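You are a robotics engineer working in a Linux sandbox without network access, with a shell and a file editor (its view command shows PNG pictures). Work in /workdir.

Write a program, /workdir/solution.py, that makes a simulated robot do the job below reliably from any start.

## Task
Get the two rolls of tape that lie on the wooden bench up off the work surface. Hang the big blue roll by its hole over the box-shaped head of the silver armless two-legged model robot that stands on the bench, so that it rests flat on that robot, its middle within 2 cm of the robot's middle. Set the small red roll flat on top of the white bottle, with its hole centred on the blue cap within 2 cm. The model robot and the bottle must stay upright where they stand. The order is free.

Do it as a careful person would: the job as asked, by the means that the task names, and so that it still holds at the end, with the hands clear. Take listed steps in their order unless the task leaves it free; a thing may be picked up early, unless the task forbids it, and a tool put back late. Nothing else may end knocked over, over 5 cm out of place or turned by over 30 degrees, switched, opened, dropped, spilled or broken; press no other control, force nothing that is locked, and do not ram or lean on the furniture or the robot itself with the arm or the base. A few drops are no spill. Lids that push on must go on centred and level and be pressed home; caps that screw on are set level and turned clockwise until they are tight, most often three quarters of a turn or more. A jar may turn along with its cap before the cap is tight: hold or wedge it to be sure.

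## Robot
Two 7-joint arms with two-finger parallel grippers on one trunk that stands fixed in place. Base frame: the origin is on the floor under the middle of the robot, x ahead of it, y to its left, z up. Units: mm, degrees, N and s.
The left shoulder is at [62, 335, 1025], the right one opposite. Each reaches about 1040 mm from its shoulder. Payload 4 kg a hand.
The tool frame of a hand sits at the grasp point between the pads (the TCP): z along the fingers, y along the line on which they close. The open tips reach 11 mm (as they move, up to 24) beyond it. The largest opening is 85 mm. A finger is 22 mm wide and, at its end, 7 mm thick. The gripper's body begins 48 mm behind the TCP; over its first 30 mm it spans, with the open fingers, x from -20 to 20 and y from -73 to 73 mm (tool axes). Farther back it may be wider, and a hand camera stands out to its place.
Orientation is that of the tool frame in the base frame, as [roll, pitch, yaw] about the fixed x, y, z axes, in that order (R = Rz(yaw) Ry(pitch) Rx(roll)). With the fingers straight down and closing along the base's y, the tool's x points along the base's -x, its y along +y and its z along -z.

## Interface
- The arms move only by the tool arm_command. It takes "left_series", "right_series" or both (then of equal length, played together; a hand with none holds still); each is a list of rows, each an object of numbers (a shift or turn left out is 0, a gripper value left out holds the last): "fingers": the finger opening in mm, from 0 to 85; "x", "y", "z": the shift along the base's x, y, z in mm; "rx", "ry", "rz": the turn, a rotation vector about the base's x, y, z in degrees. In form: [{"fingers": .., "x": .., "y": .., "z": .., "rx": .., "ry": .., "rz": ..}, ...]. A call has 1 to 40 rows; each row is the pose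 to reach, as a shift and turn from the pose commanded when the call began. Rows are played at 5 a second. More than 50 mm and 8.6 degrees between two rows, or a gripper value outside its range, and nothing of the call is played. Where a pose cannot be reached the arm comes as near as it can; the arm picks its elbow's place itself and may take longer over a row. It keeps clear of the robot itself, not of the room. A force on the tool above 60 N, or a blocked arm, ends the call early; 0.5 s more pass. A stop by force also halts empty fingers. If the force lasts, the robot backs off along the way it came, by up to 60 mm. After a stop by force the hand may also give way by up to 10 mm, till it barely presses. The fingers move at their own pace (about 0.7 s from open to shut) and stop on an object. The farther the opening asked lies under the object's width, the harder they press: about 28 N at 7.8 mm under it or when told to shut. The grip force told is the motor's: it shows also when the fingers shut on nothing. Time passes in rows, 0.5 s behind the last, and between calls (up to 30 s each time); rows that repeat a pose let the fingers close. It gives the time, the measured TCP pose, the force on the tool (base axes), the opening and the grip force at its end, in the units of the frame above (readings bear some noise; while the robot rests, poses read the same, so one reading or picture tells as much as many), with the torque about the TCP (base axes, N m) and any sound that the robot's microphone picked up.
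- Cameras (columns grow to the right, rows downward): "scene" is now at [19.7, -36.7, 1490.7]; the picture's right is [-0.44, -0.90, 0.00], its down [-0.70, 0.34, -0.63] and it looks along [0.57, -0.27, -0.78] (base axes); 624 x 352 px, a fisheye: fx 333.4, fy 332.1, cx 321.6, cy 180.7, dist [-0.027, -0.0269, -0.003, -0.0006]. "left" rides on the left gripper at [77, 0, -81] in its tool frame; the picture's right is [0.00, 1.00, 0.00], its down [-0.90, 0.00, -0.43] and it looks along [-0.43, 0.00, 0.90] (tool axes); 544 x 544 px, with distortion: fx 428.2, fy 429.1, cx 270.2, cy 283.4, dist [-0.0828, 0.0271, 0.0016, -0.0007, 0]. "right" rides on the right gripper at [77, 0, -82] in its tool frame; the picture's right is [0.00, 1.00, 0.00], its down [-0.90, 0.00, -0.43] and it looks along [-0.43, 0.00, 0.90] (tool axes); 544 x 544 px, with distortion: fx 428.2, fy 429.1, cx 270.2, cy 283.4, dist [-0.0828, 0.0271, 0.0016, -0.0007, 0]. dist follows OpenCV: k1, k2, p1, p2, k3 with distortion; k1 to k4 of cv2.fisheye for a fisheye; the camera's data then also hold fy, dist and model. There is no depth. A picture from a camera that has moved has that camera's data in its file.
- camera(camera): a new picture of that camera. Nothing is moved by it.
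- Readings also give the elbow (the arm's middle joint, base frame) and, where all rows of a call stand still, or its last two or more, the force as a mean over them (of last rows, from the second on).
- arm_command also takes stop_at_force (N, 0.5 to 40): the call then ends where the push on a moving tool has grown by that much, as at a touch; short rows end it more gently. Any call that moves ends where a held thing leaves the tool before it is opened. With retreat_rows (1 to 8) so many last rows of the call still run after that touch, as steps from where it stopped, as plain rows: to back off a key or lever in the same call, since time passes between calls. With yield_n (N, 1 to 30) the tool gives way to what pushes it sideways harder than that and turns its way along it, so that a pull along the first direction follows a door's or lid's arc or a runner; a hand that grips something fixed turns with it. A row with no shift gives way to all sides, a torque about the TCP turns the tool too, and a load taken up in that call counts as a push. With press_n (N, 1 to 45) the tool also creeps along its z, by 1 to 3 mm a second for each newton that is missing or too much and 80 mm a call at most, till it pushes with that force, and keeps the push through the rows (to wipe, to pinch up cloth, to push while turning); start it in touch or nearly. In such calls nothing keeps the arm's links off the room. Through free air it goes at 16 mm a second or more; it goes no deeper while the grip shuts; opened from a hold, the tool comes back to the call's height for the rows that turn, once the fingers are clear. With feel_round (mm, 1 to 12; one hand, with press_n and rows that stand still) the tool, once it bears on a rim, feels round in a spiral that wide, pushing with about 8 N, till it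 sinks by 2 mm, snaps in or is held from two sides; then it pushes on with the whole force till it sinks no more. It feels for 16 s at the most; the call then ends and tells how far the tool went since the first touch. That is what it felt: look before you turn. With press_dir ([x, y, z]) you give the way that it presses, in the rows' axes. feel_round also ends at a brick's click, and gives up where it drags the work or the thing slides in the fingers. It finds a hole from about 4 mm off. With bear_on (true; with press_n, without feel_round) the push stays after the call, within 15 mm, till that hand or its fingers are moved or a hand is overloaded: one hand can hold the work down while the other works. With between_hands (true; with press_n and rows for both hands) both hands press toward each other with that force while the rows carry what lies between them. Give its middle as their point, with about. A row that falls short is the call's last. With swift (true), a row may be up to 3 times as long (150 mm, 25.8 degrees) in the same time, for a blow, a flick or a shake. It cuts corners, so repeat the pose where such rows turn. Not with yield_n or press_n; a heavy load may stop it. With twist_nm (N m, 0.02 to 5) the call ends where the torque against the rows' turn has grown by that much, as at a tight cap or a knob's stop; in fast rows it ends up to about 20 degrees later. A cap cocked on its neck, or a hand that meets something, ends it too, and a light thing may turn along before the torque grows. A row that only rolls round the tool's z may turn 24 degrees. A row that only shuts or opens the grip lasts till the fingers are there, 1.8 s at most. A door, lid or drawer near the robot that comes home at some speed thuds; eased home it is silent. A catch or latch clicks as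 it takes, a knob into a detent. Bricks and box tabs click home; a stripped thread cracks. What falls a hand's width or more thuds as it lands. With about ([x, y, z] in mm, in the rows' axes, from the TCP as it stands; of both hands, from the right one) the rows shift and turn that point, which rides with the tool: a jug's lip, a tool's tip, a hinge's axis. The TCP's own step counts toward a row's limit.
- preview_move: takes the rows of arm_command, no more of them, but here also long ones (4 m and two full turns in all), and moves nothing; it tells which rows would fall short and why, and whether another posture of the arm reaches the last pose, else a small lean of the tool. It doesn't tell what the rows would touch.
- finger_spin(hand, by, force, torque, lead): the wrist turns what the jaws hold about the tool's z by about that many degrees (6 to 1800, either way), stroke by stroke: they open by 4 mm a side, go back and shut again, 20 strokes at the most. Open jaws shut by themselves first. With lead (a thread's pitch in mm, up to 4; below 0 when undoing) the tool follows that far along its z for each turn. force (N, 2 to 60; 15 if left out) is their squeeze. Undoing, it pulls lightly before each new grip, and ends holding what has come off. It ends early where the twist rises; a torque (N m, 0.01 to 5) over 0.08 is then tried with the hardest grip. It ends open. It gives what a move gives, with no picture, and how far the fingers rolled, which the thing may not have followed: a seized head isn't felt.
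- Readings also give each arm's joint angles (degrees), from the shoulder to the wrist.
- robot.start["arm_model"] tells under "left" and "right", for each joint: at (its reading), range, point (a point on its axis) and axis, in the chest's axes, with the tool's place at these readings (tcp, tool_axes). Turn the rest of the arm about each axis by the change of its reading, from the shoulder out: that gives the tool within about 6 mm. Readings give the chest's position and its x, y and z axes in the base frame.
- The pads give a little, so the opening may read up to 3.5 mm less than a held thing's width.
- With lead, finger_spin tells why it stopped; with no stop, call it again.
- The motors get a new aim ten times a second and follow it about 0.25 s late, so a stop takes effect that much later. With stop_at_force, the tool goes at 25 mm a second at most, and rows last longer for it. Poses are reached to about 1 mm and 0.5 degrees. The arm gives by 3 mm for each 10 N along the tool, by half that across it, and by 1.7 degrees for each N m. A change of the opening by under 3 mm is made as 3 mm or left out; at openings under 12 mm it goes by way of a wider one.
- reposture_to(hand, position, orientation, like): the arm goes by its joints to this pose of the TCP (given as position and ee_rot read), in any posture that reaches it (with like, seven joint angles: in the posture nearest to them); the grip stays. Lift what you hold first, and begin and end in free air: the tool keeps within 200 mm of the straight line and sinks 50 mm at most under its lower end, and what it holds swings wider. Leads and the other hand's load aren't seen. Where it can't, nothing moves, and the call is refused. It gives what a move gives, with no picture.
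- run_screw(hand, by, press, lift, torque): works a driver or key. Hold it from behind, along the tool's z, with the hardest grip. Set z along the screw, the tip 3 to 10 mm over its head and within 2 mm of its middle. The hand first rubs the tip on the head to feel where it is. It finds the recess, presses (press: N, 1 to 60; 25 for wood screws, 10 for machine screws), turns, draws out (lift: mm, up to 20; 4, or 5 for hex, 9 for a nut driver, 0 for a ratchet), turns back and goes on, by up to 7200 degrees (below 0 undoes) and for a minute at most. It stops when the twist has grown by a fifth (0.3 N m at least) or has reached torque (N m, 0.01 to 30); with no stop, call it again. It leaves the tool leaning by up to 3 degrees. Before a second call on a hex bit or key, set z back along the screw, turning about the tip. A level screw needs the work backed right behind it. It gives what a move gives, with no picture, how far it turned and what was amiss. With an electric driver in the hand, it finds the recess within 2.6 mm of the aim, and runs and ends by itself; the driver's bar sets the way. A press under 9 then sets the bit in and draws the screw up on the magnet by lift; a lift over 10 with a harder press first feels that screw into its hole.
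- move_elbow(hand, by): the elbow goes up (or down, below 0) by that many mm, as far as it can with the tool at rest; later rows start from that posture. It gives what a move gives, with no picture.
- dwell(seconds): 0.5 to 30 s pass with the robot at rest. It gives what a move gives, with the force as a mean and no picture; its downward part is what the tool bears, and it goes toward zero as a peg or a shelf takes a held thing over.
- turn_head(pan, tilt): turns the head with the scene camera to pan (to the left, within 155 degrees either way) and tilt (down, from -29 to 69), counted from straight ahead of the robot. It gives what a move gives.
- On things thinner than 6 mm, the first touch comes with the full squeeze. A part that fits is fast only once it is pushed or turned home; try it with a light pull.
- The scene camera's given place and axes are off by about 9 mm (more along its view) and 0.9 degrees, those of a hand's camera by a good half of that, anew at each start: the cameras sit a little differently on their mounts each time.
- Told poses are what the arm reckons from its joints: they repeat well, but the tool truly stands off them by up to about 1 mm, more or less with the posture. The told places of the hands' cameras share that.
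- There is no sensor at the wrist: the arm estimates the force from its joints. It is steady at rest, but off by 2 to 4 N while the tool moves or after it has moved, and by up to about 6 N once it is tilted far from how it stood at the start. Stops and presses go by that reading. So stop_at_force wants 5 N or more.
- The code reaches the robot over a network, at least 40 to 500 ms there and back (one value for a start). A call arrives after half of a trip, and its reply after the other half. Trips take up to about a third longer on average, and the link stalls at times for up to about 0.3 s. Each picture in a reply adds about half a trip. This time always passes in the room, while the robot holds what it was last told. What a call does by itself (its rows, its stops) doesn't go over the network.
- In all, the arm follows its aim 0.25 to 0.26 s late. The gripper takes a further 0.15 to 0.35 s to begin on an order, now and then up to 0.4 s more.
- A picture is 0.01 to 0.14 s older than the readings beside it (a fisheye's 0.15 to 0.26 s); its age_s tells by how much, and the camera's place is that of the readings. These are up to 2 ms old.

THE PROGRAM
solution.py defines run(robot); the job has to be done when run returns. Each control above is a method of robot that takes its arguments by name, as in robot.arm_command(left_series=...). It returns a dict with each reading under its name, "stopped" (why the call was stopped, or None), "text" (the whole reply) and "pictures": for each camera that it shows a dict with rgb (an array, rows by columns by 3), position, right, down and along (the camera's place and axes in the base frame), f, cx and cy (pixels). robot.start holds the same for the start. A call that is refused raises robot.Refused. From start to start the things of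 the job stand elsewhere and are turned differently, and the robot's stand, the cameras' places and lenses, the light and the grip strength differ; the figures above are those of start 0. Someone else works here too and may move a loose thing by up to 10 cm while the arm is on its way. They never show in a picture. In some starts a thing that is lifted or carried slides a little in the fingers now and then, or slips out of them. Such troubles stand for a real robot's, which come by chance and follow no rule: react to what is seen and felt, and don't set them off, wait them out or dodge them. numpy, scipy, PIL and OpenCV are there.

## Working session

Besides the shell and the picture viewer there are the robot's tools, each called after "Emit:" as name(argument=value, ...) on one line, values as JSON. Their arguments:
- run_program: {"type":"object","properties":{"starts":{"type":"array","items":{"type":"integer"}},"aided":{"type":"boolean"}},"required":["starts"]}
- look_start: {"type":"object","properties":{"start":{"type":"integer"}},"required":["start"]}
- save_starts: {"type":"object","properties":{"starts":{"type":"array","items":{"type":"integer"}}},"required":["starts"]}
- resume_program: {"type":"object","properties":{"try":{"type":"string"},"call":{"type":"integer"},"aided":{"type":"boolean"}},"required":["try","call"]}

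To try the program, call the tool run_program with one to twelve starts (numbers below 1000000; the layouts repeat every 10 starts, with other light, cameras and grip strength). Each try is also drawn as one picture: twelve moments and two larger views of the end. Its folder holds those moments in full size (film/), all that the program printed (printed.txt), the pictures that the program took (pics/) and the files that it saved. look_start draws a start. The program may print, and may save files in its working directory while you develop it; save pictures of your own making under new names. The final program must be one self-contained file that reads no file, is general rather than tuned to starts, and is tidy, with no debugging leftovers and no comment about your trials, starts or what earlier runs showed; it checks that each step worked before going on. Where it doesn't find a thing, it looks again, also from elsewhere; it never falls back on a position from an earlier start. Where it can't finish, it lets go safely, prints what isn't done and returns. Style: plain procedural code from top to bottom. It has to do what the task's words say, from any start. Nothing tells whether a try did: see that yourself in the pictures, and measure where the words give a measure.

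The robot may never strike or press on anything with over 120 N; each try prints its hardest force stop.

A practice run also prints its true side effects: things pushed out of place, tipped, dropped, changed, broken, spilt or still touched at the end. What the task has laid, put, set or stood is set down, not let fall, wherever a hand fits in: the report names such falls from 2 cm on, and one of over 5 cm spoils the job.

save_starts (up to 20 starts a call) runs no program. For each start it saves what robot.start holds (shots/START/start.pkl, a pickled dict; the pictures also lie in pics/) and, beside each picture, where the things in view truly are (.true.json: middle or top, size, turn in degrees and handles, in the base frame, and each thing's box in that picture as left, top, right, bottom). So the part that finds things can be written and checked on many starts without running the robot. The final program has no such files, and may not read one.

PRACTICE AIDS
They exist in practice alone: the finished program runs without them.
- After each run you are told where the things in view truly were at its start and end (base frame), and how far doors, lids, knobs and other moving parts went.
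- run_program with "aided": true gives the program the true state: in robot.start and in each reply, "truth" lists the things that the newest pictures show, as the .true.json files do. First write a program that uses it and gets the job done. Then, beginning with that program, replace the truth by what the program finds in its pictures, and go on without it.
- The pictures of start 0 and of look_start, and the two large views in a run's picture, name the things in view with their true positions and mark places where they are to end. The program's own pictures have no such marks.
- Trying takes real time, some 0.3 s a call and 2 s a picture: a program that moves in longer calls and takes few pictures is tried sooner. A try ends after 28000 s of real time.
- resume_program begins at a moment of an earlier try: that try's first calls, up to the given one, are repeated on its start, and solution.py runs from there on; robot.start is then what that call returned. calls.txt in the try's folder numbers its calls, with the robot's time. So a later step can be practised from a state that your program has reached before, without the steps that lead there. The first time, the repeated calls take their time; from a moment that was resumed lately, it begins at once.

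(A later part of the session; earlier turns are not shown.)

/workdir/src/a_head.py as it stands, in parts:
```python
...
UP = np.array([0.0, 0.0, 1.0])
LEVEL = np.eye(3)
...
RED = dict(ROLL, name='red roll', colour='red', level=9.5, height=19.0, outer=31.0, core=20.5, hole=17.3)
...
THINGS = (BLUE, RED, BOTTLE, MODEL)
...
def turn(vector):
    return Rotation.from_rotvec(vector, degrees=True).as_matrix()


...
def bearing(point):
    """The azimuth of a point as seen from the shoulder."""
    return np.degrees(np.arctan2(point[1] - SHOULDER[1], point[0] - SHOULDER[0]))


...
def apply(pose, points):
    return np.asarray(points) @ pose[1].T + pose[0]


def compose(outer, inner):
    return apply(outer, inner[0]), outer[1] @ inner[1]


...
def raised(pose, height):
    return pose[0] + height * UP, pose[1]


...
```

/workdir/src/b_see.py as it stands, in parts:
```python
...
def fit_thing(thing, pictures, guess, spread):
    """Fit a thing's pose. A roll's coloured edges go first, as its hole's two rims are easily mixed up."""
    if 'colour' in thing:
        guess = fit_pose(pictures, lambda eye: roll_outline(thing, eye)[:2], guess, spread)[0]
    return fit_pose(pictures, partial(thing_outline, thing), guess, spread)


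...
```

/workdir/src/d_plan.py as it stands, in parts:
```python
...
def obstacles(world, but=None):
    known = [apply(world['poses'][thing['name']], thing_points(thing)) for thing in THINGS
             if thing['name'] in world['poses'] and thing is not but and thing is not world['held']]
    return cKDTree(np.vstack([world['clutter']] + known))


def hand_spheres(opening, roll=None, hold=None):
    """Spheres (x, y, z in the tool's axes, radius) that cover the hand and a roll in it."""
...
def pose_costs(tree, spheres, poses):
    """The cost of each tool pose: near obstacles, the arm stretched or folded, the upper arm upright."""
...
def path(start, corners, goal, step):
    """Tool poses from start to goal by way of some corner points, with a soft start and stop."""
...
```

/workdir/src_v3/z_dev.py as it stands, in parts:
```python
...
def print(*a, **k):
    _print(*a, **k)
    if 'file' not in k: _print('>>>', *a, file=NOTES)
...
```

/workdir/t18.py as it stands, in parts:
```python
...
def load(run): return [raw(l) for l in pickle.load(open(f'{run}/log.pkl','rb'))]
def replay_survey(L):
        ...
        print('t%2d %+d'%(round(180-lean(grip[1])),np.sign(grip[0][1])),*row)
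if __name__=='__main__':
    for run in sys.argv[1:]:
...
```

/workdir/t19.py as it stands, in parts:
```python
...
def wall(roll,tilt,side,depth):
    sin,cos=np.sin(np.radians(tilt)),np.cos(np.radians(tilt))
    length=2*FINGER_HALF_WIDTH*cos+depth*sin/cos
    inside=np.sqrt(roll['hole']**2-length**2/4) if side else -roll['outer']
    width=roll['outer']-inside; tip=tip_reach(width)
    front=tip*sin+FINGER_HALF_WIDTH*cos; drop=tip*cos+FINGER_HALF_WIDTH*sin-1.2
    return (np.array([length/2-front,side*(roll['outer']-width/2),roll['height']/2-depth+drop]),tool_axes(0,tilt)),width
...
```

```bash
cd /workdir && ls runs/019_start102/pics | grep png | tr '\n' ' '; cat runs/019_start102/pics/030_right.json; python - <<'EOF'
import glob,cv2,numpy as np,json
f=sorted(glob.glob('/workdir/runs/019_start102/pics/*_right.png'))[10:40]
ims=[]
for x in f:
    im=cv2.resize(cv2.imread(x),(270,270),interpolation=cv2.INTER_AREA); cv2.putText(im,x.split('/')[-1][:3],(4,16),0,.55,(0,255,255),1); ims.append(im)
cv2.imwrite('/workdir/v/a.png',np.vstack([np.hstack(ims[i:i+6]) for i in range(0,30,6)]))
EOF
```

```text
000_left.png 000_right.png 000_scene.png 006_right.png 009_right.png 011_right.png 014_right.png 016_right.png 018_right.png 021_right.png 023_right.png 025_right.png 030_right.png 034_right.png 038_right.png 041_right.png 045_right.png 049_right.png 053_right.png 056_right.png 060_right.png 064_right.png 068_right.png 071_right.png 072_right.png 073_right.png 075_right.png 076_right.png 077_right.png 078_right.png 079_right.png 081_right.png 082_right.png 090_right.png 093_right.png 095_right.png 098_right.png 100_right.png 104_right.png 107_right.png 111_right.png 112_right.png 115_right.png 117_right.png 119_right.png 121_right.png 124_right.png 129_right.png 132_right.png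 135_right.png 138_right.png 143_right.png 146_right.png 150_right.png 153_right.png 155_right.png 157_right.png 160_right.png 162_right.png 164_right.png 170_right.png 172_right.png 174_right.png {"position": [572.5, -203.1, 962.0], "right": [0.2586, -0.966, 0.0027], "down": [-0.9344, -0.2508, -0.2531], "along": [0.2453, 0.0629, -0.9674], "f": 428.2, "cx": 270.2, "cy": 283.4, "fy": 429.1, "dist": [-0.0828, 0.0271, 0.0016, -0.0007, 0], "model": "radial", "age_s": 0.031}
```

View /workdir/v/a.png

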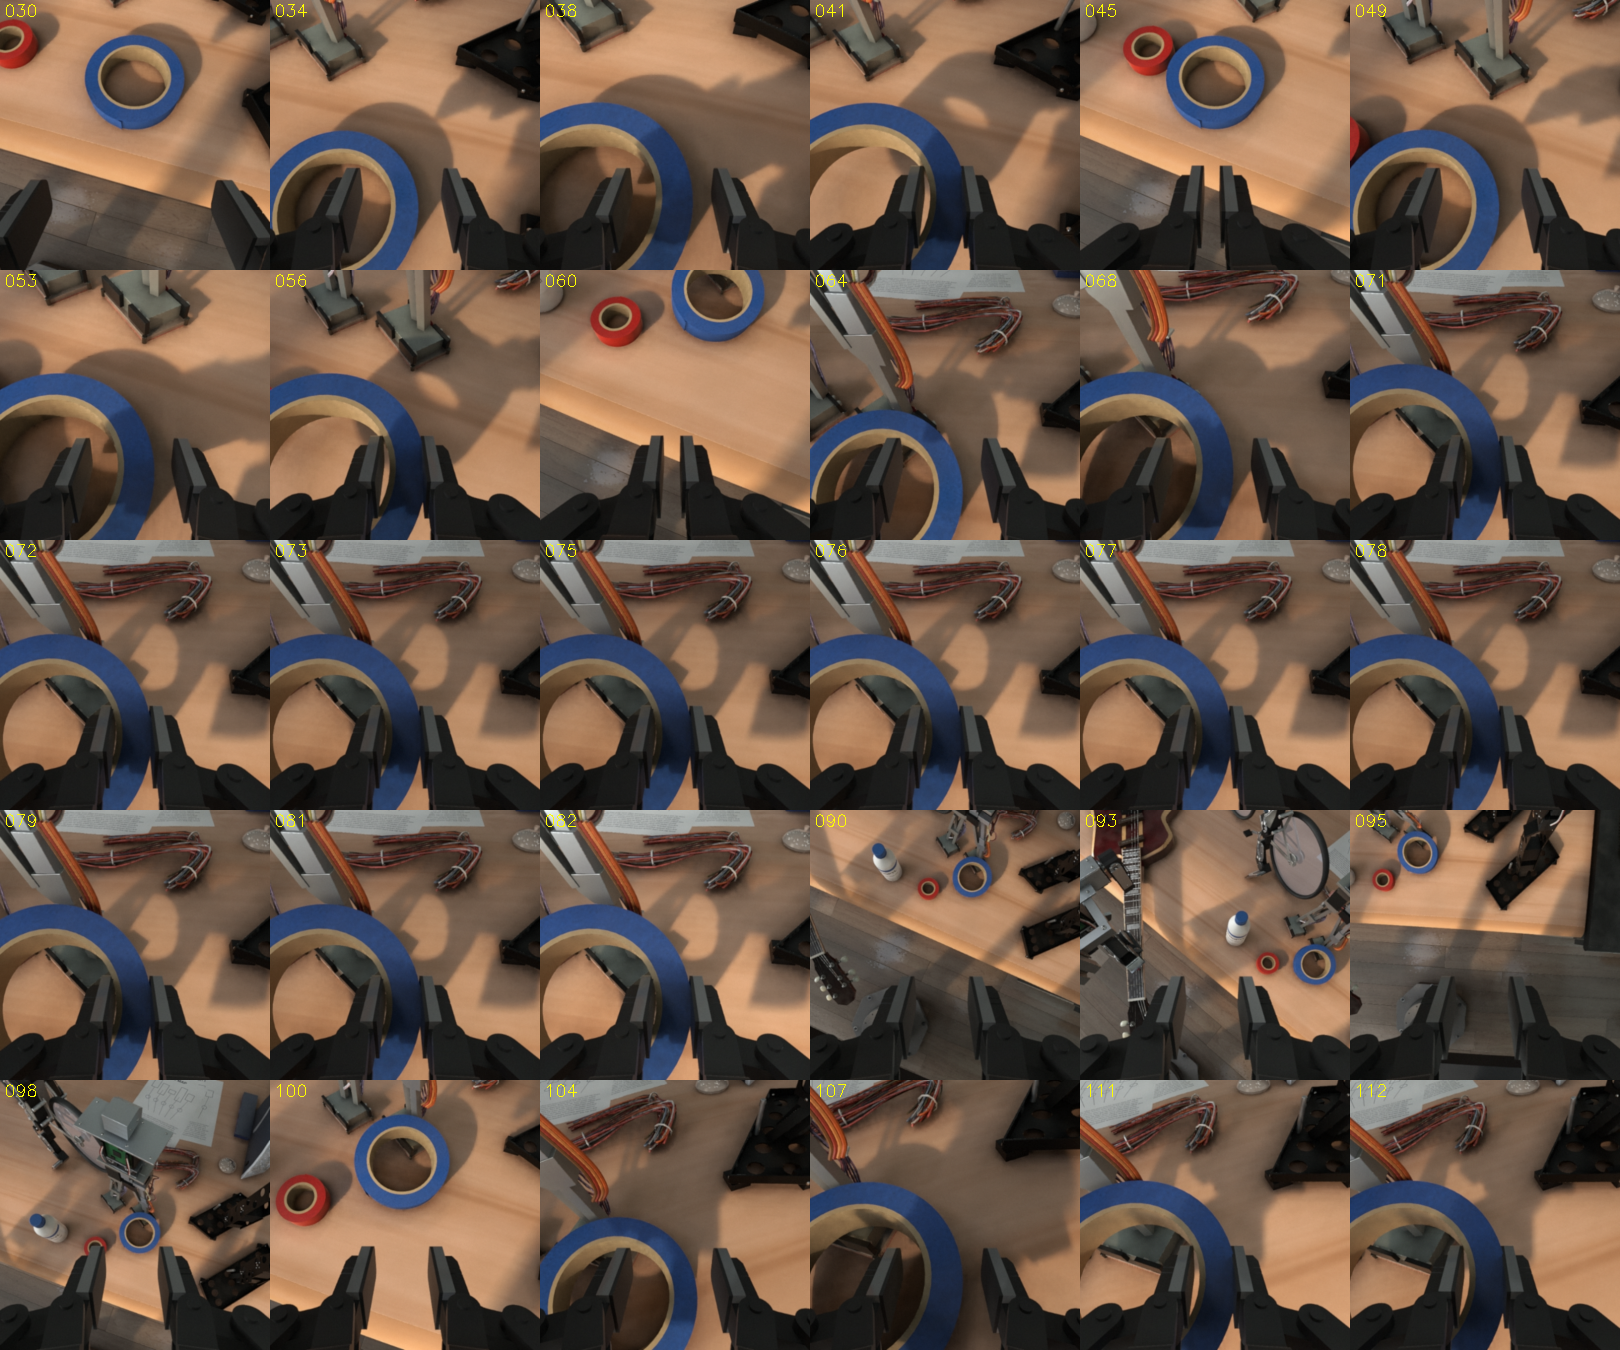

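```bash
cd /workdir && grep -B2 -h "slipped out" runs/01[0-3]*/notes.txt | grep "^move" | cut -c1-220; echo; sed -n 28,62p runs/019_start102/calls.txt | tr '\n' ';'; echo; grep -c . runs/01[0-2]*/printed.txt | head -0; grep -l "slipped" runs/*/printed.txt; python - <<'EOF'
import json,glob
for n in ('041','045','056','060','071','072','082','090'):
    j=json.load(open(f'/workdir/runs/019_start102/pics/{n}_right.json')); print(n,j['position'],j['along'])
EOF
```

```text
move t=81 [ 670.6  -84.2 1178.8] via [] miss [ -36.     3.1 -336.2] j [ 32  40  10 114   6 -19 -13] F [-1.6, -1.0, 0.2] o 12.0 stopped in row 5 (right hand): the held 
move t=104 [ 670.3  -84.3 1178.3] via [] miss [ -28.6   13.6 -329.7] j [ 26  40   4 112  13 -17 -12] F [-0.4, 0.5, -0.8] o 12.0 stopped in row 6 (right hand): the held 
move t=153 [ 642.2 -177.1  787.2] via [] miss [ 2.9  3.5 29.7] j [ 20  41  10 114  31 -17 -29] F [0.9, -1.8, -0.1] o 11.9 stopped in row 18 (right hand): the held
move t=73 [609.1 -93.1 786.2] via [] miss [ 0.5 -0.3 -1.9] j [ 34  46  13 116  10 -22 -20] F [-1.8, 1.0, -1.6] o 12.0 stopped in row 6 (right hand): the held 
move t=73 [ 655.9 -216.8  786.8] via [] miss [-0.1 -1.  -1.7] j [ 11  45   5 114  22 -22 -17] F [-1.6, 1.6, -0.8] o 8.3 stopped in row 6 (right hand): the held 
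move t=135 [630.8 -45.7 781.1] via [] miss [-0.4 -0.2 -3.2] j [ 37  50  16 112  18 -27 -25] F [-1.7, 2.0, -2.3] o 48.3 stopped in row 6 (right hand): the held 
move t=126 [634.5 -14.6 780.4] via [] miss [-0.5  0.2 -1. ] j [ 34  50   9 109  11 -24 -15] F [0.7, -1.0, 0.4] o 48.1 stopped in row 6 (right hand): the held 

28 66.1 s arm_command;29 69.3 s arm_command;30 69.5 s camera;31 71.6 s arm_command;32 73.6 s arm_command;33 73.8 s camera;34 79.7 s arm_command;35 83.2 s arm_command;36 83.4 s camera;37 87.6 s arm_command;38 90.0 s arm_command;39 90.3 s camera;40 91.8 s arm_command;41 95.0 s arm_command;42 95.3 s camera;43 97.5 s arm_command;44 99.4 s arm_command;45 99.7 s camera;46 102.7 s arm_command;47 105.3 s arm_command;48 105.6 s camera;49 110.6 s arm_command;50 113.8 s arm_command;51 114.0 s camera;52 115.5 s arm_command;53 118.7 s arm_command;54 118.9 s camera;55 121.0 s arm_command;56 122.9 s arm_command;57 123.2 s camera;58 123.9 s camera;59 125.4 s camera;60 127.2 s camera;61 128.7 s camera;62 130.4 s camera;
runs/009_start1/printed.txt
runs/010_start26/printed.txt
runs/010_start29/printed.txt
runs/011_start39/printed.txt
runs/012_start45/printed.txt
runs/012_start48/printed.txt
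runs/014_start51/printed.txt
runs/014_start52/printed.txt
runs/019_start102/printed.txt
041 [692.4, -220.2, 895.9] [0.4018, 0.1005, -0.9102]
045 [576.0, -142.3, 965.0] [0.2346, 0.0911, -0.9678]
056 [698.8, -145.4, 895.9] [0.3847, 0.1481, -0.9111]
060 [576.6, -132.0, 964.3] [0.2316, 0.0881, -0.9689]
071 [753.2, -165.3, 898.4] [0.5615, 0.1291, -0.8173]
072 [753.1, -165.4, 898.2] [0.5614, 0.1291, -0.8175]
082 [753.1, -165.4, 898.2] [0.5614, 0.1291, -0.8174]
090 [566.9, -111.3, 1361.0] [-0.0031, -0.006, -1.0]
```

View /workdir/runs/019_start102/film.png

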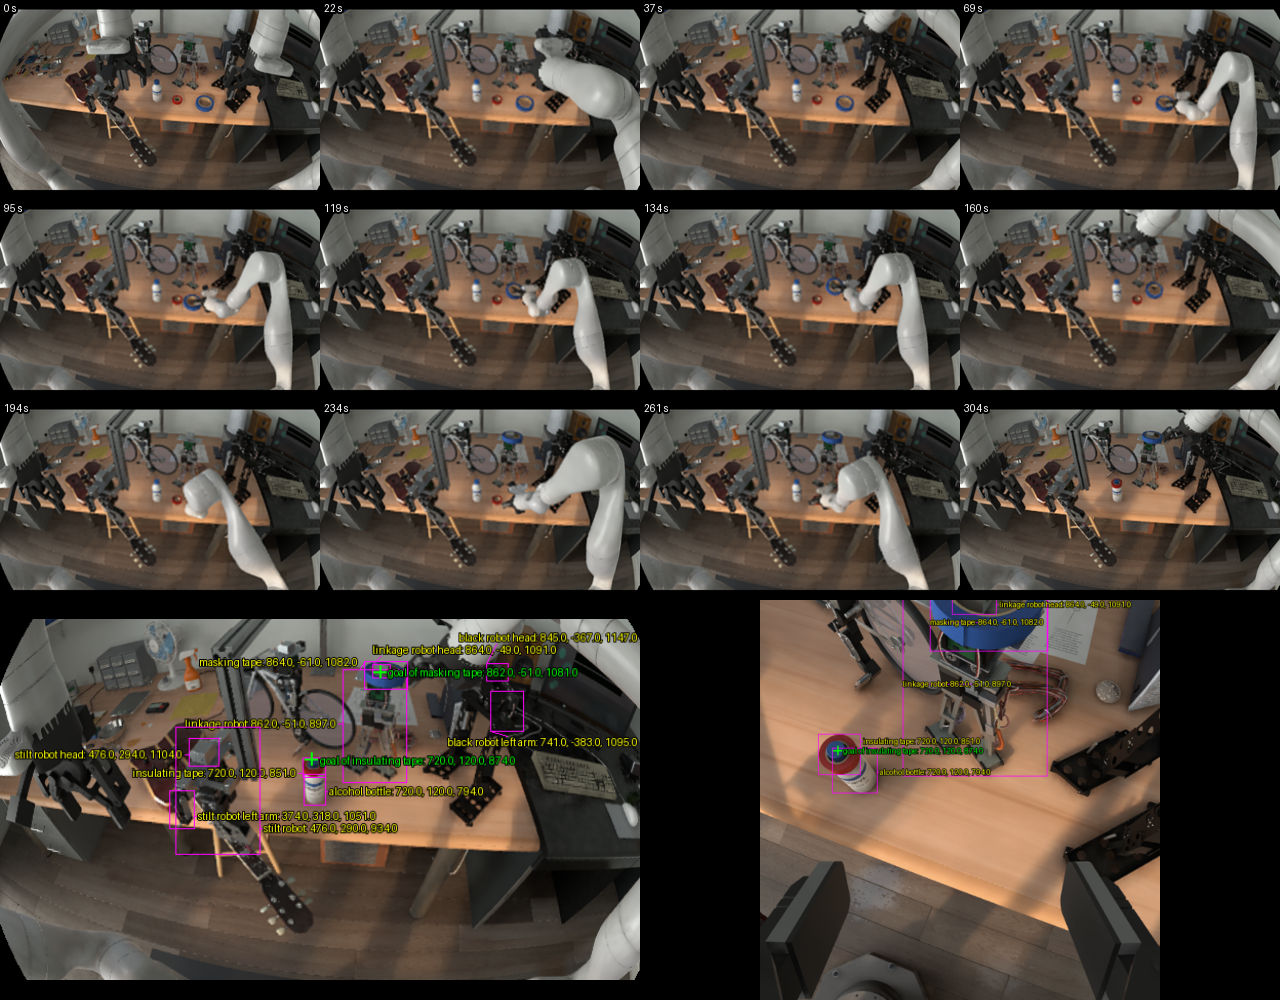

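```bash
cd /workdir && cat > t20.py <<'EOF'
exec(open('t18.py').read().split("if __name__")[0])
import os
if sys.argv[1]=='flat':
    def best_fit(thing, pictures, guesses, enough=0):
        spread = np.array(thing['spread'])
        if len(pictures) > 1:
            spread[:3] = 12; spread[3:5]=np.minimum(spread[3:5],.1)
        fits = [fit_thing(thing, pictures, guess, spread) for guess in guesses]
        sightings = [(share * matched, pose) for pose, share, matched in fits
                     if share > max(enough, thing['share']) and matched >= thing['least']]
        return max(sightings, key=lambda sighting: sighting[0])[1] if sightings else None
E=[]
for f in sorted(glob.glob('runs/0[12]*/log.pkl')):
    run=os.path.dirname(f); L=load(run)
    if len(L)<9 or L[8]['tag']!='survey': continue
    w=replay_survey(L); pickle.dump(w,open('v/w_%s_%s.pkl'%(sys.argv[1],run.split('/')[-1]),'wb'))
    e=[w['poses'][t['name']][0]-w['T'][t['name']] if t['name'] in w['poses'] else np.full(3,np.nan) for t in THINGS]; E.append(e)
    print(run[5:],'%.1f'%w['bench'],*e,flush=True)
E=np.array(E); print('mean',np.nanmean(E,0).ravel()); print('std',np.nanstd(E,0).ravel()); print('max',np.nanmax(np.abs(E),0).ravel())
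EOF
(python t20.py now > v/now.txt 2>&1 &); python t20.py flat > v/flat.txt 2>&1; sleep 20; cat v/now.txt v/flat.txt
```

```text
Still running in the background as job /tmp/bash_jobs.1000/53e44699872a (pid 4472).
```

```bash
cd /workdir && cat v/now.txt; cat v/flat.txt
```

```text
010_start20 721.7 [2.3 1.1 2.3] [3.  1.5 1.4] [ 1.9 -0.3  2.2] [2.9 0.2 1.5]
010_start22 719.6 [-1.1  0.3  0.3] [ 0.2  0.9 -1.7] [-0.6 -1.4  0.1] [ 0.6  1.7 -0.7]
010_start23 719.5 [ 1.6  2.1 -0.8] [ 3.3  3.8 -2.1] [ 1.2  1.1 -0. ] [ 2.4  3.8 -0.3]
010_start24 721.9 [2.9 0.1 2.3] [ 4.4  0.7 -0.7] [ 2.  -1.7  2.4] [-1.3  0.6  2.1]
010_start25 721.4 [5.3 1.3 1.4] [5.6 1.8 2.6] [ 4.4 -0.6  1.9] [0.1 0.6 2. ]
010_start26 721.4 [ 3.3 -2.8  2.2] [ 5.2 -1.6 -2.6] [ 1.9 -3.6  1.9] [ 1.2 -3.4  1.6]
010_start27 718.8 [ 5.2  0.8 -0.7] [ 6.3  1.8 -1.1] [ 5.6  1.6 -0.7] [4.5 0.5 2.4]
010_start28 720.0 [ 9.2  2.2 -0.1] [ 9.5  4.1 -3.1] [8.  3.  0.5] [1.2 1.8 2.9]
010_start29 722.8 [4.  1.3 2.9] [4.5 1.9 1.2] [ 3.  -0.4  3.3] [1.5 2.9 3.1]
011_start26 720.5 [ 3.3 -2.1  1.3] [ 5.3 -0.5 -3.8] [ 1.7 -2.7  1. ] [ 1.5 -2.7  1.2]
011_start28 721.2 [9.  2.6 2.5] [8.6 3.5 1.4] [7.8 2.9 1.7] [-1.5  1.5  5.3]
011_start29 721.2 [4.7 1.8 1.6] [ 5.2  2.9 -0.4] [4.  1.  1.7] [2.7 3.6 2.6]
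011_start31 720.9 [ 6.4 -0.   1.4] [ 7.4  1.5 -2.1] [ 5.5 -1.9  1.4] [3.9 2.9 1.5]
011_start38 716.6 [ 3.1  1.7 -3. ] [ 1.7  3.  -0.9] [ 3.4  2.4 -2.9] [-1.4  1.3 -0.4]
011_start39 721.2 [ 4.  -2.2  1.9] [ 5.4 -0.8  0.3] [ 2.9 -4.4  1.7] [0.8 1.4 2.4]
012_start40 719.6 [1.6 0.8 0.2] [ 1.6  1.5 -1.3] [1.3 0.5 0.1] [3.2 0.6 0.5]
012_start41 722.4 [7.5 2.8 2.9] [8.2 4.2 0.5] [6.6 2.5 2.9] [3.1 3.4 5.3]
012_start42 717.7 [ 0.7  1.1 -1.8] [ 2.5  3.2 -5.2] [ 0.5  1.8 -1.8] [ 2.1  3.6 -1. ]
012_start43 720.5 [4.3 2.8 0.9] [ 5.9  3.7 -0.4] [5.1 2.8 1. ] [3.7 3.  2.9]
012_start44 719.3 [ 1.3 -3.2 -0. ] [ 2.7 -2.2 -3.1] [ 0.8 -4.4 -0.2] [-2.2 -1.5 -0.3]
012_start45 721.2 [-0.5 -0.3  2.1] [-0.3 -0.3  3. ] [-0.9 -2.9  1.7] [-3.3 -0.3  0. ]
012_start46 721.0 [5.8 2.1 1.6] [ 8.5  4.3 -1.5] [4.9 1.  1.5] [ 2.9 -2.5  4. ]
012_start47 719.4 [ 6.5  0.2 -0.4] [ 8.3  1.8 -1.8] [ 6.2  0.9 -0.1] [4.3 1.1 3.7]
012_start48 721.1 [ 5.2 -0.5  1.4] [ 5.3  0.5 -0.5] [ 3.8 -0.7  1.6] [-1.4 -0.1  2.9]
012_start49 718.9 [ 0.3 -0.9 -0.8] [ 1.7  0.5 -3.4] [ 1.1 -2.2 -0.6] [ 0.8  1.3 -1. ]
013_start50 721.0 [4.  1.1 1.4] [ 4.4  2.  -0.8] [2.7 0.3 1.5] [4.4 0.8 1.6]
013_start54 719.1 [ 7.2  2.8 -0.1] [ 9.   4.7 -2.3] [ 7.9  3.4 -0.4] [3.3 2.1 2.4]
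014_start51 721.0 [5.6 0.2 1.8] [5.6 1.  1.7] [ 4.5 -1.8  1.5] [2.1 2.4 2.2]
014_start52 719.4 [ 8.8 -1.8 -0.2] [10.5  0.3 -1.8] [ 8.9 -1.4 -0.1] [5.4 1.  3.4]
020_start102 715.8 [ 3.4  1.2 -3.5] [ 3.9  2.5 -2.7] [ 4.8  2.2 -3.7] [ 2.8  1.7 -0.4]
020_start106 725.5 [2.1 2.9 5.4] [ 5.2  5.1 -0.2] [ 1.2 -3.9  6. ] [ 2.6 -0.9  0.4]
mean [ 4.1  0.6  0.9  5.1  1.9 -1.   3.6 -0.2  0.9  1.7  1.   1.7]
std [2.7 1.7 1.8 2.7 1.8 1.9 2.6 2.3 1.8 2.1 1.8 1.7]
max [ 9.2  3.2  5.4 10.5  5.1  5.2  8.9  4.4  6.   5.4  3.8  5.3]
010_start20 722.1 [2.1 1.1 2.7] [2.9 1.3 0.9] [ 1.7 -0.7  2.6] [2.9 0.2 1.5]
010_start22 718.4 [-0.7  0.3 -0.8] [ 1.   1.2 -3.2] [ 0.  -0.6 -1.1] [ 0.6  1.7 -0.7]
010_start23 716.2 [ 2.6  2.  -3.5] [ 5.   4.6 -6.7] [ 3.1  3.5 -3.3] [ 2.4  3.8 -0.3]
010_start24 721.9 [ 2.7 -0.   2.5] [ 4.3  0.6 -0.3] [ 2.  -1.8  2.4] [-1.3  0.6  2.1]
010_start25 720.5 [5.2 1.2 1.2] [ 6.5  2.1 -1.1] [4.6 0.1 1. ] [0.1 0.6 2.1]
010_start26 721.6 [ 3.1 -2.9  1.8] [ 5.3 -1.4 -2.9] [ 1.7 -3.8  2.1] [ 1.2 -3.4  1.6]
010_start27 720.2 [4.6 0.9 0.6] [ 6.1  1.6 -0.9] [4.7 0.7 0.7] [4.5 0.5 2.3]
010_start28 719.4 [8.4 1.9 0.5] [ 9.6  4.  -3.9] [ 8.3  3.5 -0.1] [1.  1.7 3.1]
010_start29 723.1 [3.9 1.3 3.3] [4.7 2.  0.3] [ 2.9 -0.5  3.6] [1.5 2.9 3.2]
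011_start26 720.6 [ 3.1 -2.3  1. ] [ 5.4 -0.4 -4.1] [ 1.6 -2.8  1.1] [ 1.5 -2.7  1.2]
011_start28 722.9 [8.  2.2 3.6] [ 9.6  3.9 -1.6] [6.9 1.9 3.4] [-1.5  1.5  5.3]
011_start29 721.8 [4.4 1.7 2.3] [ 5.1  2.7 -0.8] [3.7 0.5 2.3] [2.8 3.6 2.6]
011_start31 718.4 [ 6.7 -0.2 -0.9] [ 8.4  2.5 -6.1] [ 6.8  0.1 -1.1] [4.  3.  1.5]
011_start38 715.8 [ 2.7  1.5 -3.7] [ 2.7  3.2 -3.8] [ 3.9  2.9 -3.7] [-1.4  1.4 -0.4]
011_start39 722.3 [ 3.8 -2.2  2.1] [ 5.6 -0.6 -3.5] [ 2.2 -5.   2.8] [0.8 1.4 2.4]
012_start40 720.2 [1.3 0.7 0.7] [ 1.3  1.2 -1. ] [1.  0.1 0.7] [3.1 0.6 0.6]
012_start41 723.1 [7.2 2.6 3.5] [8.1 3.9 0.6] [6.3 2.  3.6] [3.1 3.4 5.3]
012_start42 717.4 [ 0.4  1.3 -1.2] [ 3.3  3.2 -6.9] [ 0.8  1.7 -2.1] [ 2.1  3.6 -1. ]
012_start43 721.3 [4.  2.8 1.7] [ 5.9  3.6 -0.5] [4.6 2.3 1.8] [3.7 3.  2.9]
012_start44 721.0 [ 0.5 -3.2  1.5] [ 2.5 -2.6 -2.6] [-0.3 -5.6  1.5] [-2.2 -1.5 -0.3]
012_start45 720.3 [ 0.  -0.4  0.6] [ 1.  -0.  -1.7] [-0.2 -2.2  0.8] [-3.4 -0.3  0.1]
012_start46 721.0 [5.9 2.  1. ] [ 8.2  4.  -0.9] [4.8 1.2 1.5] [ 2.8 -2.6  4. ]
012_start47 721.5 [5.4 0.4 2. ] [ 8.3  1.6 -2.1] [ 4.8 -0.3  2. ] [4.4 1.1 3.6]
012_start48 721.9 [ 4.4 -0.6  2.5] [ 5.6  0.4 -1.6] [ 3.2 -1.3  2.4] [-1.4 -0.1  2.8]
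012_start49 718.8 [ 0.2 -0.9 -0.6] [ 1.8  0.5 -4.1] [ 1.2 -2.  -0.7] [ 0.8  1.2 -0.9]
013_start50 721.7 [3.6 1.  2.3] [ 3.9  1.5 -1.1] [ 2.3 -0.1  2.2] [4.4 0.8 1.6]
013_start54 719.2 [ 7.2  2.9 -0.3] [ 9.6  4.8 -3.8] [ 7.9  3.4 -0.3] [3.3 2.1 2.3]
014_start51 719.3 [ 6.1  0.2 -0.3] [ 6.7  1.9 -3.1] [ 5.5 -0.5 -0.2] [2.  2.3 2.3]
014_start52 720.1 [ 8.4 -1.8  0.2] [12.1  0.8 -5.2] [ 8.3 -1.7  0.6] [5.2 1.  3.5]
020_start102 715.9 [ 3.6  1.3 -4. ] [ 6.1  3.6 -6.7] [ 5.   2.1 -3.6] [ 2.6  1.6 -0.3]
020_start106 715.6 [ 4.2  2.8 -3.5] [ 7.8  6.9 -8. ] [ 4.6  1.2 -3.9] [ 2.7 -0.9  0.4]
mean [ 4.   0.6  0.6  5.6  2.  -2.8  3.7 -0.1  0.6  1.7  1.   1.8]
std [2.5 1.7 2.1 2.8 2.  2.3 2.4 2.3 2.1 2.1 1.8 1.7]
max [ 8.4  3.2  4.  12.1  6.9  8.   8.3  5.6  3.9  5.2  3.8  5.3]
```

```bash
cd /workdir && cat > t21.py <<'EOF'
exec(open('t19.py').read().split("if __name__")[0])
w=pickle.load(open('v/w_now_020_start106.pkl','rb'))
b=w['T']['bottle']; off=w['clutter']-b; r=np.hypot(off[:,0],off[:,1]); print(off[r<80])
for f in sorted(glob.glob('v/w_now_*.pkl')):
    v=pickle.load(open(f,'rb')); out=[]
    for n in ('bottle','model robot'):
        off=v['clutter']-v['T'][n]; r=np.hypot(off[:,0],off[:,1])-(28 if n=='bottle' else 73); k=off[:,2]<55
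        out.append(np.histogram(r[k],[0,14,20,26,32,40,50])[0])
    print(f[8:-4],*out)
del w['poses']['blue roll']; w['poses']['red roll']=w['T']['red roll'],LEVEL; w['poses']['bottle']=b,LEVEL; w['clutter']=w['clutter'][np.hypot(*(w['clutter']-b)[:,:2].T)>60]
position=w['T']['red roll']; tree=obstacles(w,but=RED); offs=range(-60,101,10); print('az ',*['%10d'%(bearing(position)+o) for o in offs])
for extra in (22,14):
  for tilt in (55,45,35,25,15,10,5,0):
    grip,width=wall(RED,tilt,0,15.2); row=[]
    for o in offs:
        tool=compose((position,turn((bearing(position)+o)*UP)),grip); sp=hand_spheres(width+extra); poses=[raised(tool,z) for z in (0,20,40)]
        c=np.array([apply(p,sp[:,:3]) for p in poses]); d,i=tree.query(c); gp=d-sp[:,3]; k=np.unravel_index(gp.argmin(),gp.shape)
        row.append('%3d:%2d/%3.1f'%(gp.min(),k[1],min(pose_costs(tree,sp,poses).max(),9)))
    print('t%2d'%tilt,*row)
print(np.c_[np.arange(19),hand_spheres(84)])
EOF
python t21.py
```

```text
Traceback (most recent call last):
  File "/workdir/t21.py", line 1, in <module>
    exec(open('t19.py').read().split("if __name__")[0])
    ~~~~^^^^^^^^^^^^^^^^^^^^^^^^^^^^^^^^^^^^^^^^^^^^^^^
  File "<string>", line 1
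    exec(open('t18.py').read().split("
                                     ^
SyntaxError: unterminated string literal (detected at line 1)
```

```bash
cd /workdir && sed -i '1s/.*/exec(open("t19.py").read().split("\\nif __name__")[0])/' t21.py && python t21.py
```

```text
[[  52.8    1.3 -127.5]
 [  54.     3.  -127.2]
 [  55.6    5.2 -128.2]]
010_start20 [0 0 0 0 0 0] [1 0 0 0 0 0]
010_start22 [0 0 0 0 0 0] [  1  18 121  76  57 145]
010_start23 [0 0 0 0 0 0] [ 5  3  3 14 25 20]
010_start24 [0 0 0 0 0 0] [ 11 103  69  83  91 110]
010_start25 [4 8 3 0 0 0] [ 3 49 41 67 93 94]
010_start26 [0 3 0 0 0 0] [ 3 11 27  6  0 55]
010_start27 [0 0 0 0 0 0] [23 34 24  3  0  0]
010_start28 [0 0 0 0 0 0] [1 1 0 0 0 0]
010_start29 [0 0 0 0 0 0] [  1   0   0   0  36 208]
011_start26 [0 5 0 0 0 0] [ 4 19 37 22  8 47]
011_start28 [0 0 0 0 0 0] [1 1 0 0 0 0]
011_start29 [0 6 0 0 0 0] [ 5  7  1  0  3 30]
011_start31 [0 0 0 0 0 0] [ 0 20 13  3  0  0]
011_start38 [0 0 0 1 0 0] [0 0 0 0 1 0]
011_start39 [0 0 0 0 0 0] [  0   6   7  19 296 312]
012_start40 [0 0 0 0 0 0] [6 1 0 0 0 0]
012_start41 [0 0 0 0 0 0] [0 5 0 0 0 0]
012_start42 [0 0 0 0 0 0] [ 0 15 49 26 35 93]
012_start43 [0 0 0 0 0 0] [ 0  1  7 13 14 47]
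012_start44 [0 0 0 0 0 0] [27 96 67 58 87 78]
012_start45 [0 0 0 0 0 0] [ 36 128  83 106 134 132]
012_start46 [0 0 0 0 0 0] [ 1  9 11  6  3 31]
012_start47 [0 0 0 0 0 0] [ 0  0  0  1  8 19]
012_start48 [0 0 0 0 0 0] [0 0 0 0 0 0]
012_start49 [0 0 0 0 0 0] [  0   5   0   0 150 236]
013_start50 [0 0 0 0 0 0] [33  9  0  0  0  0]
013_start54 [0 0 0 0 0 0] [  3  36 109  92  64  64]
014_start51 [0 0 0 0 0 0] [ 1 18  1  0  0  0]
014_start52 [0 0 0 0 0 0] [ 0 41 64 36 63 91]
020_start102 [0 0 0 0 0 0] [  7  50  91  94 105  68]
020_start106 [0 0 1 2 0 0] [ 0  0  0  0  0 22]
az         -27        -17         -7          2         12         22         32         42         52         62         72         82         92        102        112        122        132
t55 -18:12/2.3 -34:12/3.9 -37:12/4.3 -39:13/4.6 -36:12/4.2 -35:12/4.1 -19:12/2.4 -17: 9/2.3 -18: 9/2.4 -15: 9/2.1 -11: 8/1.8  -7: 8/1.4   1: 8/0.9   6: 3/0.7  -1: 3/2.7 -31:14/9.0 -36:13/9.0
t45 -18:12/2.4 -32:12/3.7 -33:13/3.9 -41:13/4.7 -34:13/4.0 -33:12/3.9 -19:12/2.5 -20: 9/2.5 -19: 9/2.4 -14: 9/2.0 -12: 8/1.8  -8: 8/1.5   0: 8/1.0   7: 3/0.6   0: 3/2.1 -28:15/7.1 -45:14/9.0
t35 -16:12/2.2 -27:12/3.2 -42:13/4.9 -35:13/4.1 -42:13/4.9 -27:12/3.2 -17:12/2.2 -11: 9/1.8 -15: 9/2.1 -14: 9/2.0 -11: 8/1.8  -8: 8/1.6  -1: 8/1.1   7: 3/0.6  -6:16/2.2 -37:16/7.1 -45:15/9.0
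t25  -6:13/1.4 -18:18/2.4 -23:13/2.8 -26:13/3.1 -23:13/2.8 -20:18/2.5  -6:13/1.4  -2: 9/1.1  -8: 9/1.6 -10: 9/1.7  -8: 8/1.6  -8: 8/1.6  -4: 8/1.3   4: 8/0.8   0:16/1.7 -23:16/4.7 -44:16/9.0
t15  -2:18/1.2 -13:18/1.9 -19:18/2.4 -20:18/2.5 -20:18/2.5 -14:18/2.0  -2:18/1.2   9: 9/0.6   1: 9/0.9  -3: 9/1.2  -5: 8/1.4  -8: 8/1.5  -6: 8/1.4   0: 8/1.2   9: 8/1.4  -3:16/2.7 -16:16/4.6
t10   0:18/1.3 -10:18/1.8 -17:18/2.3 -20:18/2.5 -18:18/2.3 -10:18/1.7  -1:18/1.1   9:18/0.5   7: 9/0.6   0: 9/1.0  -3: 8/1.2  -6: 8/1.5  -6: 8/1.6  -1: 8/1.6   6: 8/1.6   6:16/2.0  -1:16/3.1
t 5   2:17/1.5  -4:18/1.7  -9:18/2.0 -11:18/2.0  -9:18/1.8  -4:18/1.5   3:18/1.0  11:18/0.6  12: 9/0.6   5: 9/1.0   0: 8/1.4  -6: 8/1.9  -7: 8/2.1  -3: 8/2.1   4: 8/1.9  13: 8/1.8  15:16/1.9
t 0  -4:17/2.6 -11:17/3.1  -6:17/2.8  -1:18/2.3   0:18/2.3   3:18/2.0   8:18/1.8  15:18/1.5  18: 9/1.5  10: 8/1.9   1: 8/2.3  -5: 8/2.7  -7: 8/2.8  -5: 8/2.6   1: 8/2.3   9: 8/1.9  13:11/1.6
t55 -18:12/2.3 -34:12/3.9 -37:12/4.3 -39:13/4.6 -36:12/4.2 -35:12/4.1 -19:12/2.4 -17: 9/2.3 -18: 9/2.4 -15: 9/2.1  -8: 8/1.5  -3: 8/1.2   4: 8/0.7   6: 3/0.7  -1: 3/2.7 -31:14/9.0 -36:13/9.0
t45 -18:12/2.4 -32:12/3.7 -33:13/3.9 -41:13/4.7 -34:13/4.0 -33:12/3.9 -19:12/2.5 -20: 9/2.5 -19: 9/2.4 -14: 9/2.0  -8: 8/1.5  -4: 8/1.3   3: 8/0.8   7: 3/0.6   0: 3/2.1 -28:15/7.1 -45:14/9.0
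t35 -16:12/2.2 -27:12/3.2 -42:13/4.9 -35:13/4.1 -42:13/4.9 -27:12/3.2 -17:12/2.2 -11: 9/1.8 -15: 9/2.1 -14: 9/2.0  -7: 8/1.5  -4: 8/1.3   2: 8/0.9   7: 3/0.6  -6:16/2.2 -37:16/7.1 -45:15/9.0
t25  -6:13/1.4 -18:18/2.4 -23:13/2.8 -26:13/3.1 -23:13/2.8 -20:18/2.5  -6:13/1.4  -2: 9/1.1  -8: 9/1.6 -10: 9/1.7  -8: 9/1.5  -4: 8/1.3   0: 8/1.0   7: 8/0.7   0:16/1.7 -23:16/4.7 -44:16/9.0
t15  -2:18/1.2 -13:18/1.9 -19:18/2.4 -20:18/2.5 -20:18/2.5 -14:18/2.0  -2:18/1.2   9: 9/0.6   1: 9/0.9  -3: 9/1.2  -5: 9/1.4  -4: 8/1.3  -2: 8/1.2   3: 8/1.1  10:16/1.3  -3:16/2.7 -16:16/4.6
t10   0:18/1.3 -10:18/1.8 -17:18/2.3 -20:18/2.5 -18:18/2.3 -10:18/1.7  -1:18/1.1   9:18/0.5   7: 9/0.6   0: 9/1.0  -2: 9/1.2  -3: 9/1.3  -2: 8/1.4   1: 8/1.4   9: 8/1.5   6:16/2.0  -1:16/3.1
t 5   2:17/1.5  -4:18/1.7  -9:18/2.0 -11:18/2.0  -9:18/1.8  -4:18/1.5   3:18/1.0  11:18/0.6  12: 9/0.6   5: 9/1.0   0: 9/1.4  -2: 8/1.6  -3: 8/1.9   0: 8/1.9   6: 8/1.8  15: 8/1.7  15:16/1.9
t 0  -4:17/2.6 -11:17/3.1  -6:17/2.8  -1:18/2.3   0:18/2.3   3:18/2.0   8:18/1.8  15:18/1.5  18: 9/1.5  10: 9/1.8   3: 9/2.1  -1: 8/2.4  -3: 8/2.6  -1: 8/2.4   3: 9/2.1  10: 9/1.8  13:11/1.6
[[   0.     0.    47.     1.3   12. ]
 [   1.     0.    50.    -8.    13. ]
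 [   2.     0.    62.   -30.    17. ]
 [   3.     0.    52.   -62.    22. ]
 [   4.     0.    20.   -65.    25. ]
 [   5.    60.    25.  -150.    28. ]
 [   6.     0.   -47.     1.3   12. ]
 [   7.     0.   -50.    -8.    13. ]
 [   8.     0.   -62.   -30.    17. ]
 [   9.     0.   -52.   -62.    22. ]
 [  10.     0.   -20.   -65.    25. ]
 [  11.    60.   -25.  -150.    28. ]
 [  12.     0.     0.  -115.    42. ]
 [  13.     0.     0.  -160.    48. ]
 [  14.     0.     0.  -210.    48. ]
 [  15.     0.     0.  -260.    48. ]
 [  16.     0.     0.  -310.    55. ]
 [  17.    80.     0.   -92.    24. ]
 [  18.   -47.     0.   -98.    27. ]]
```

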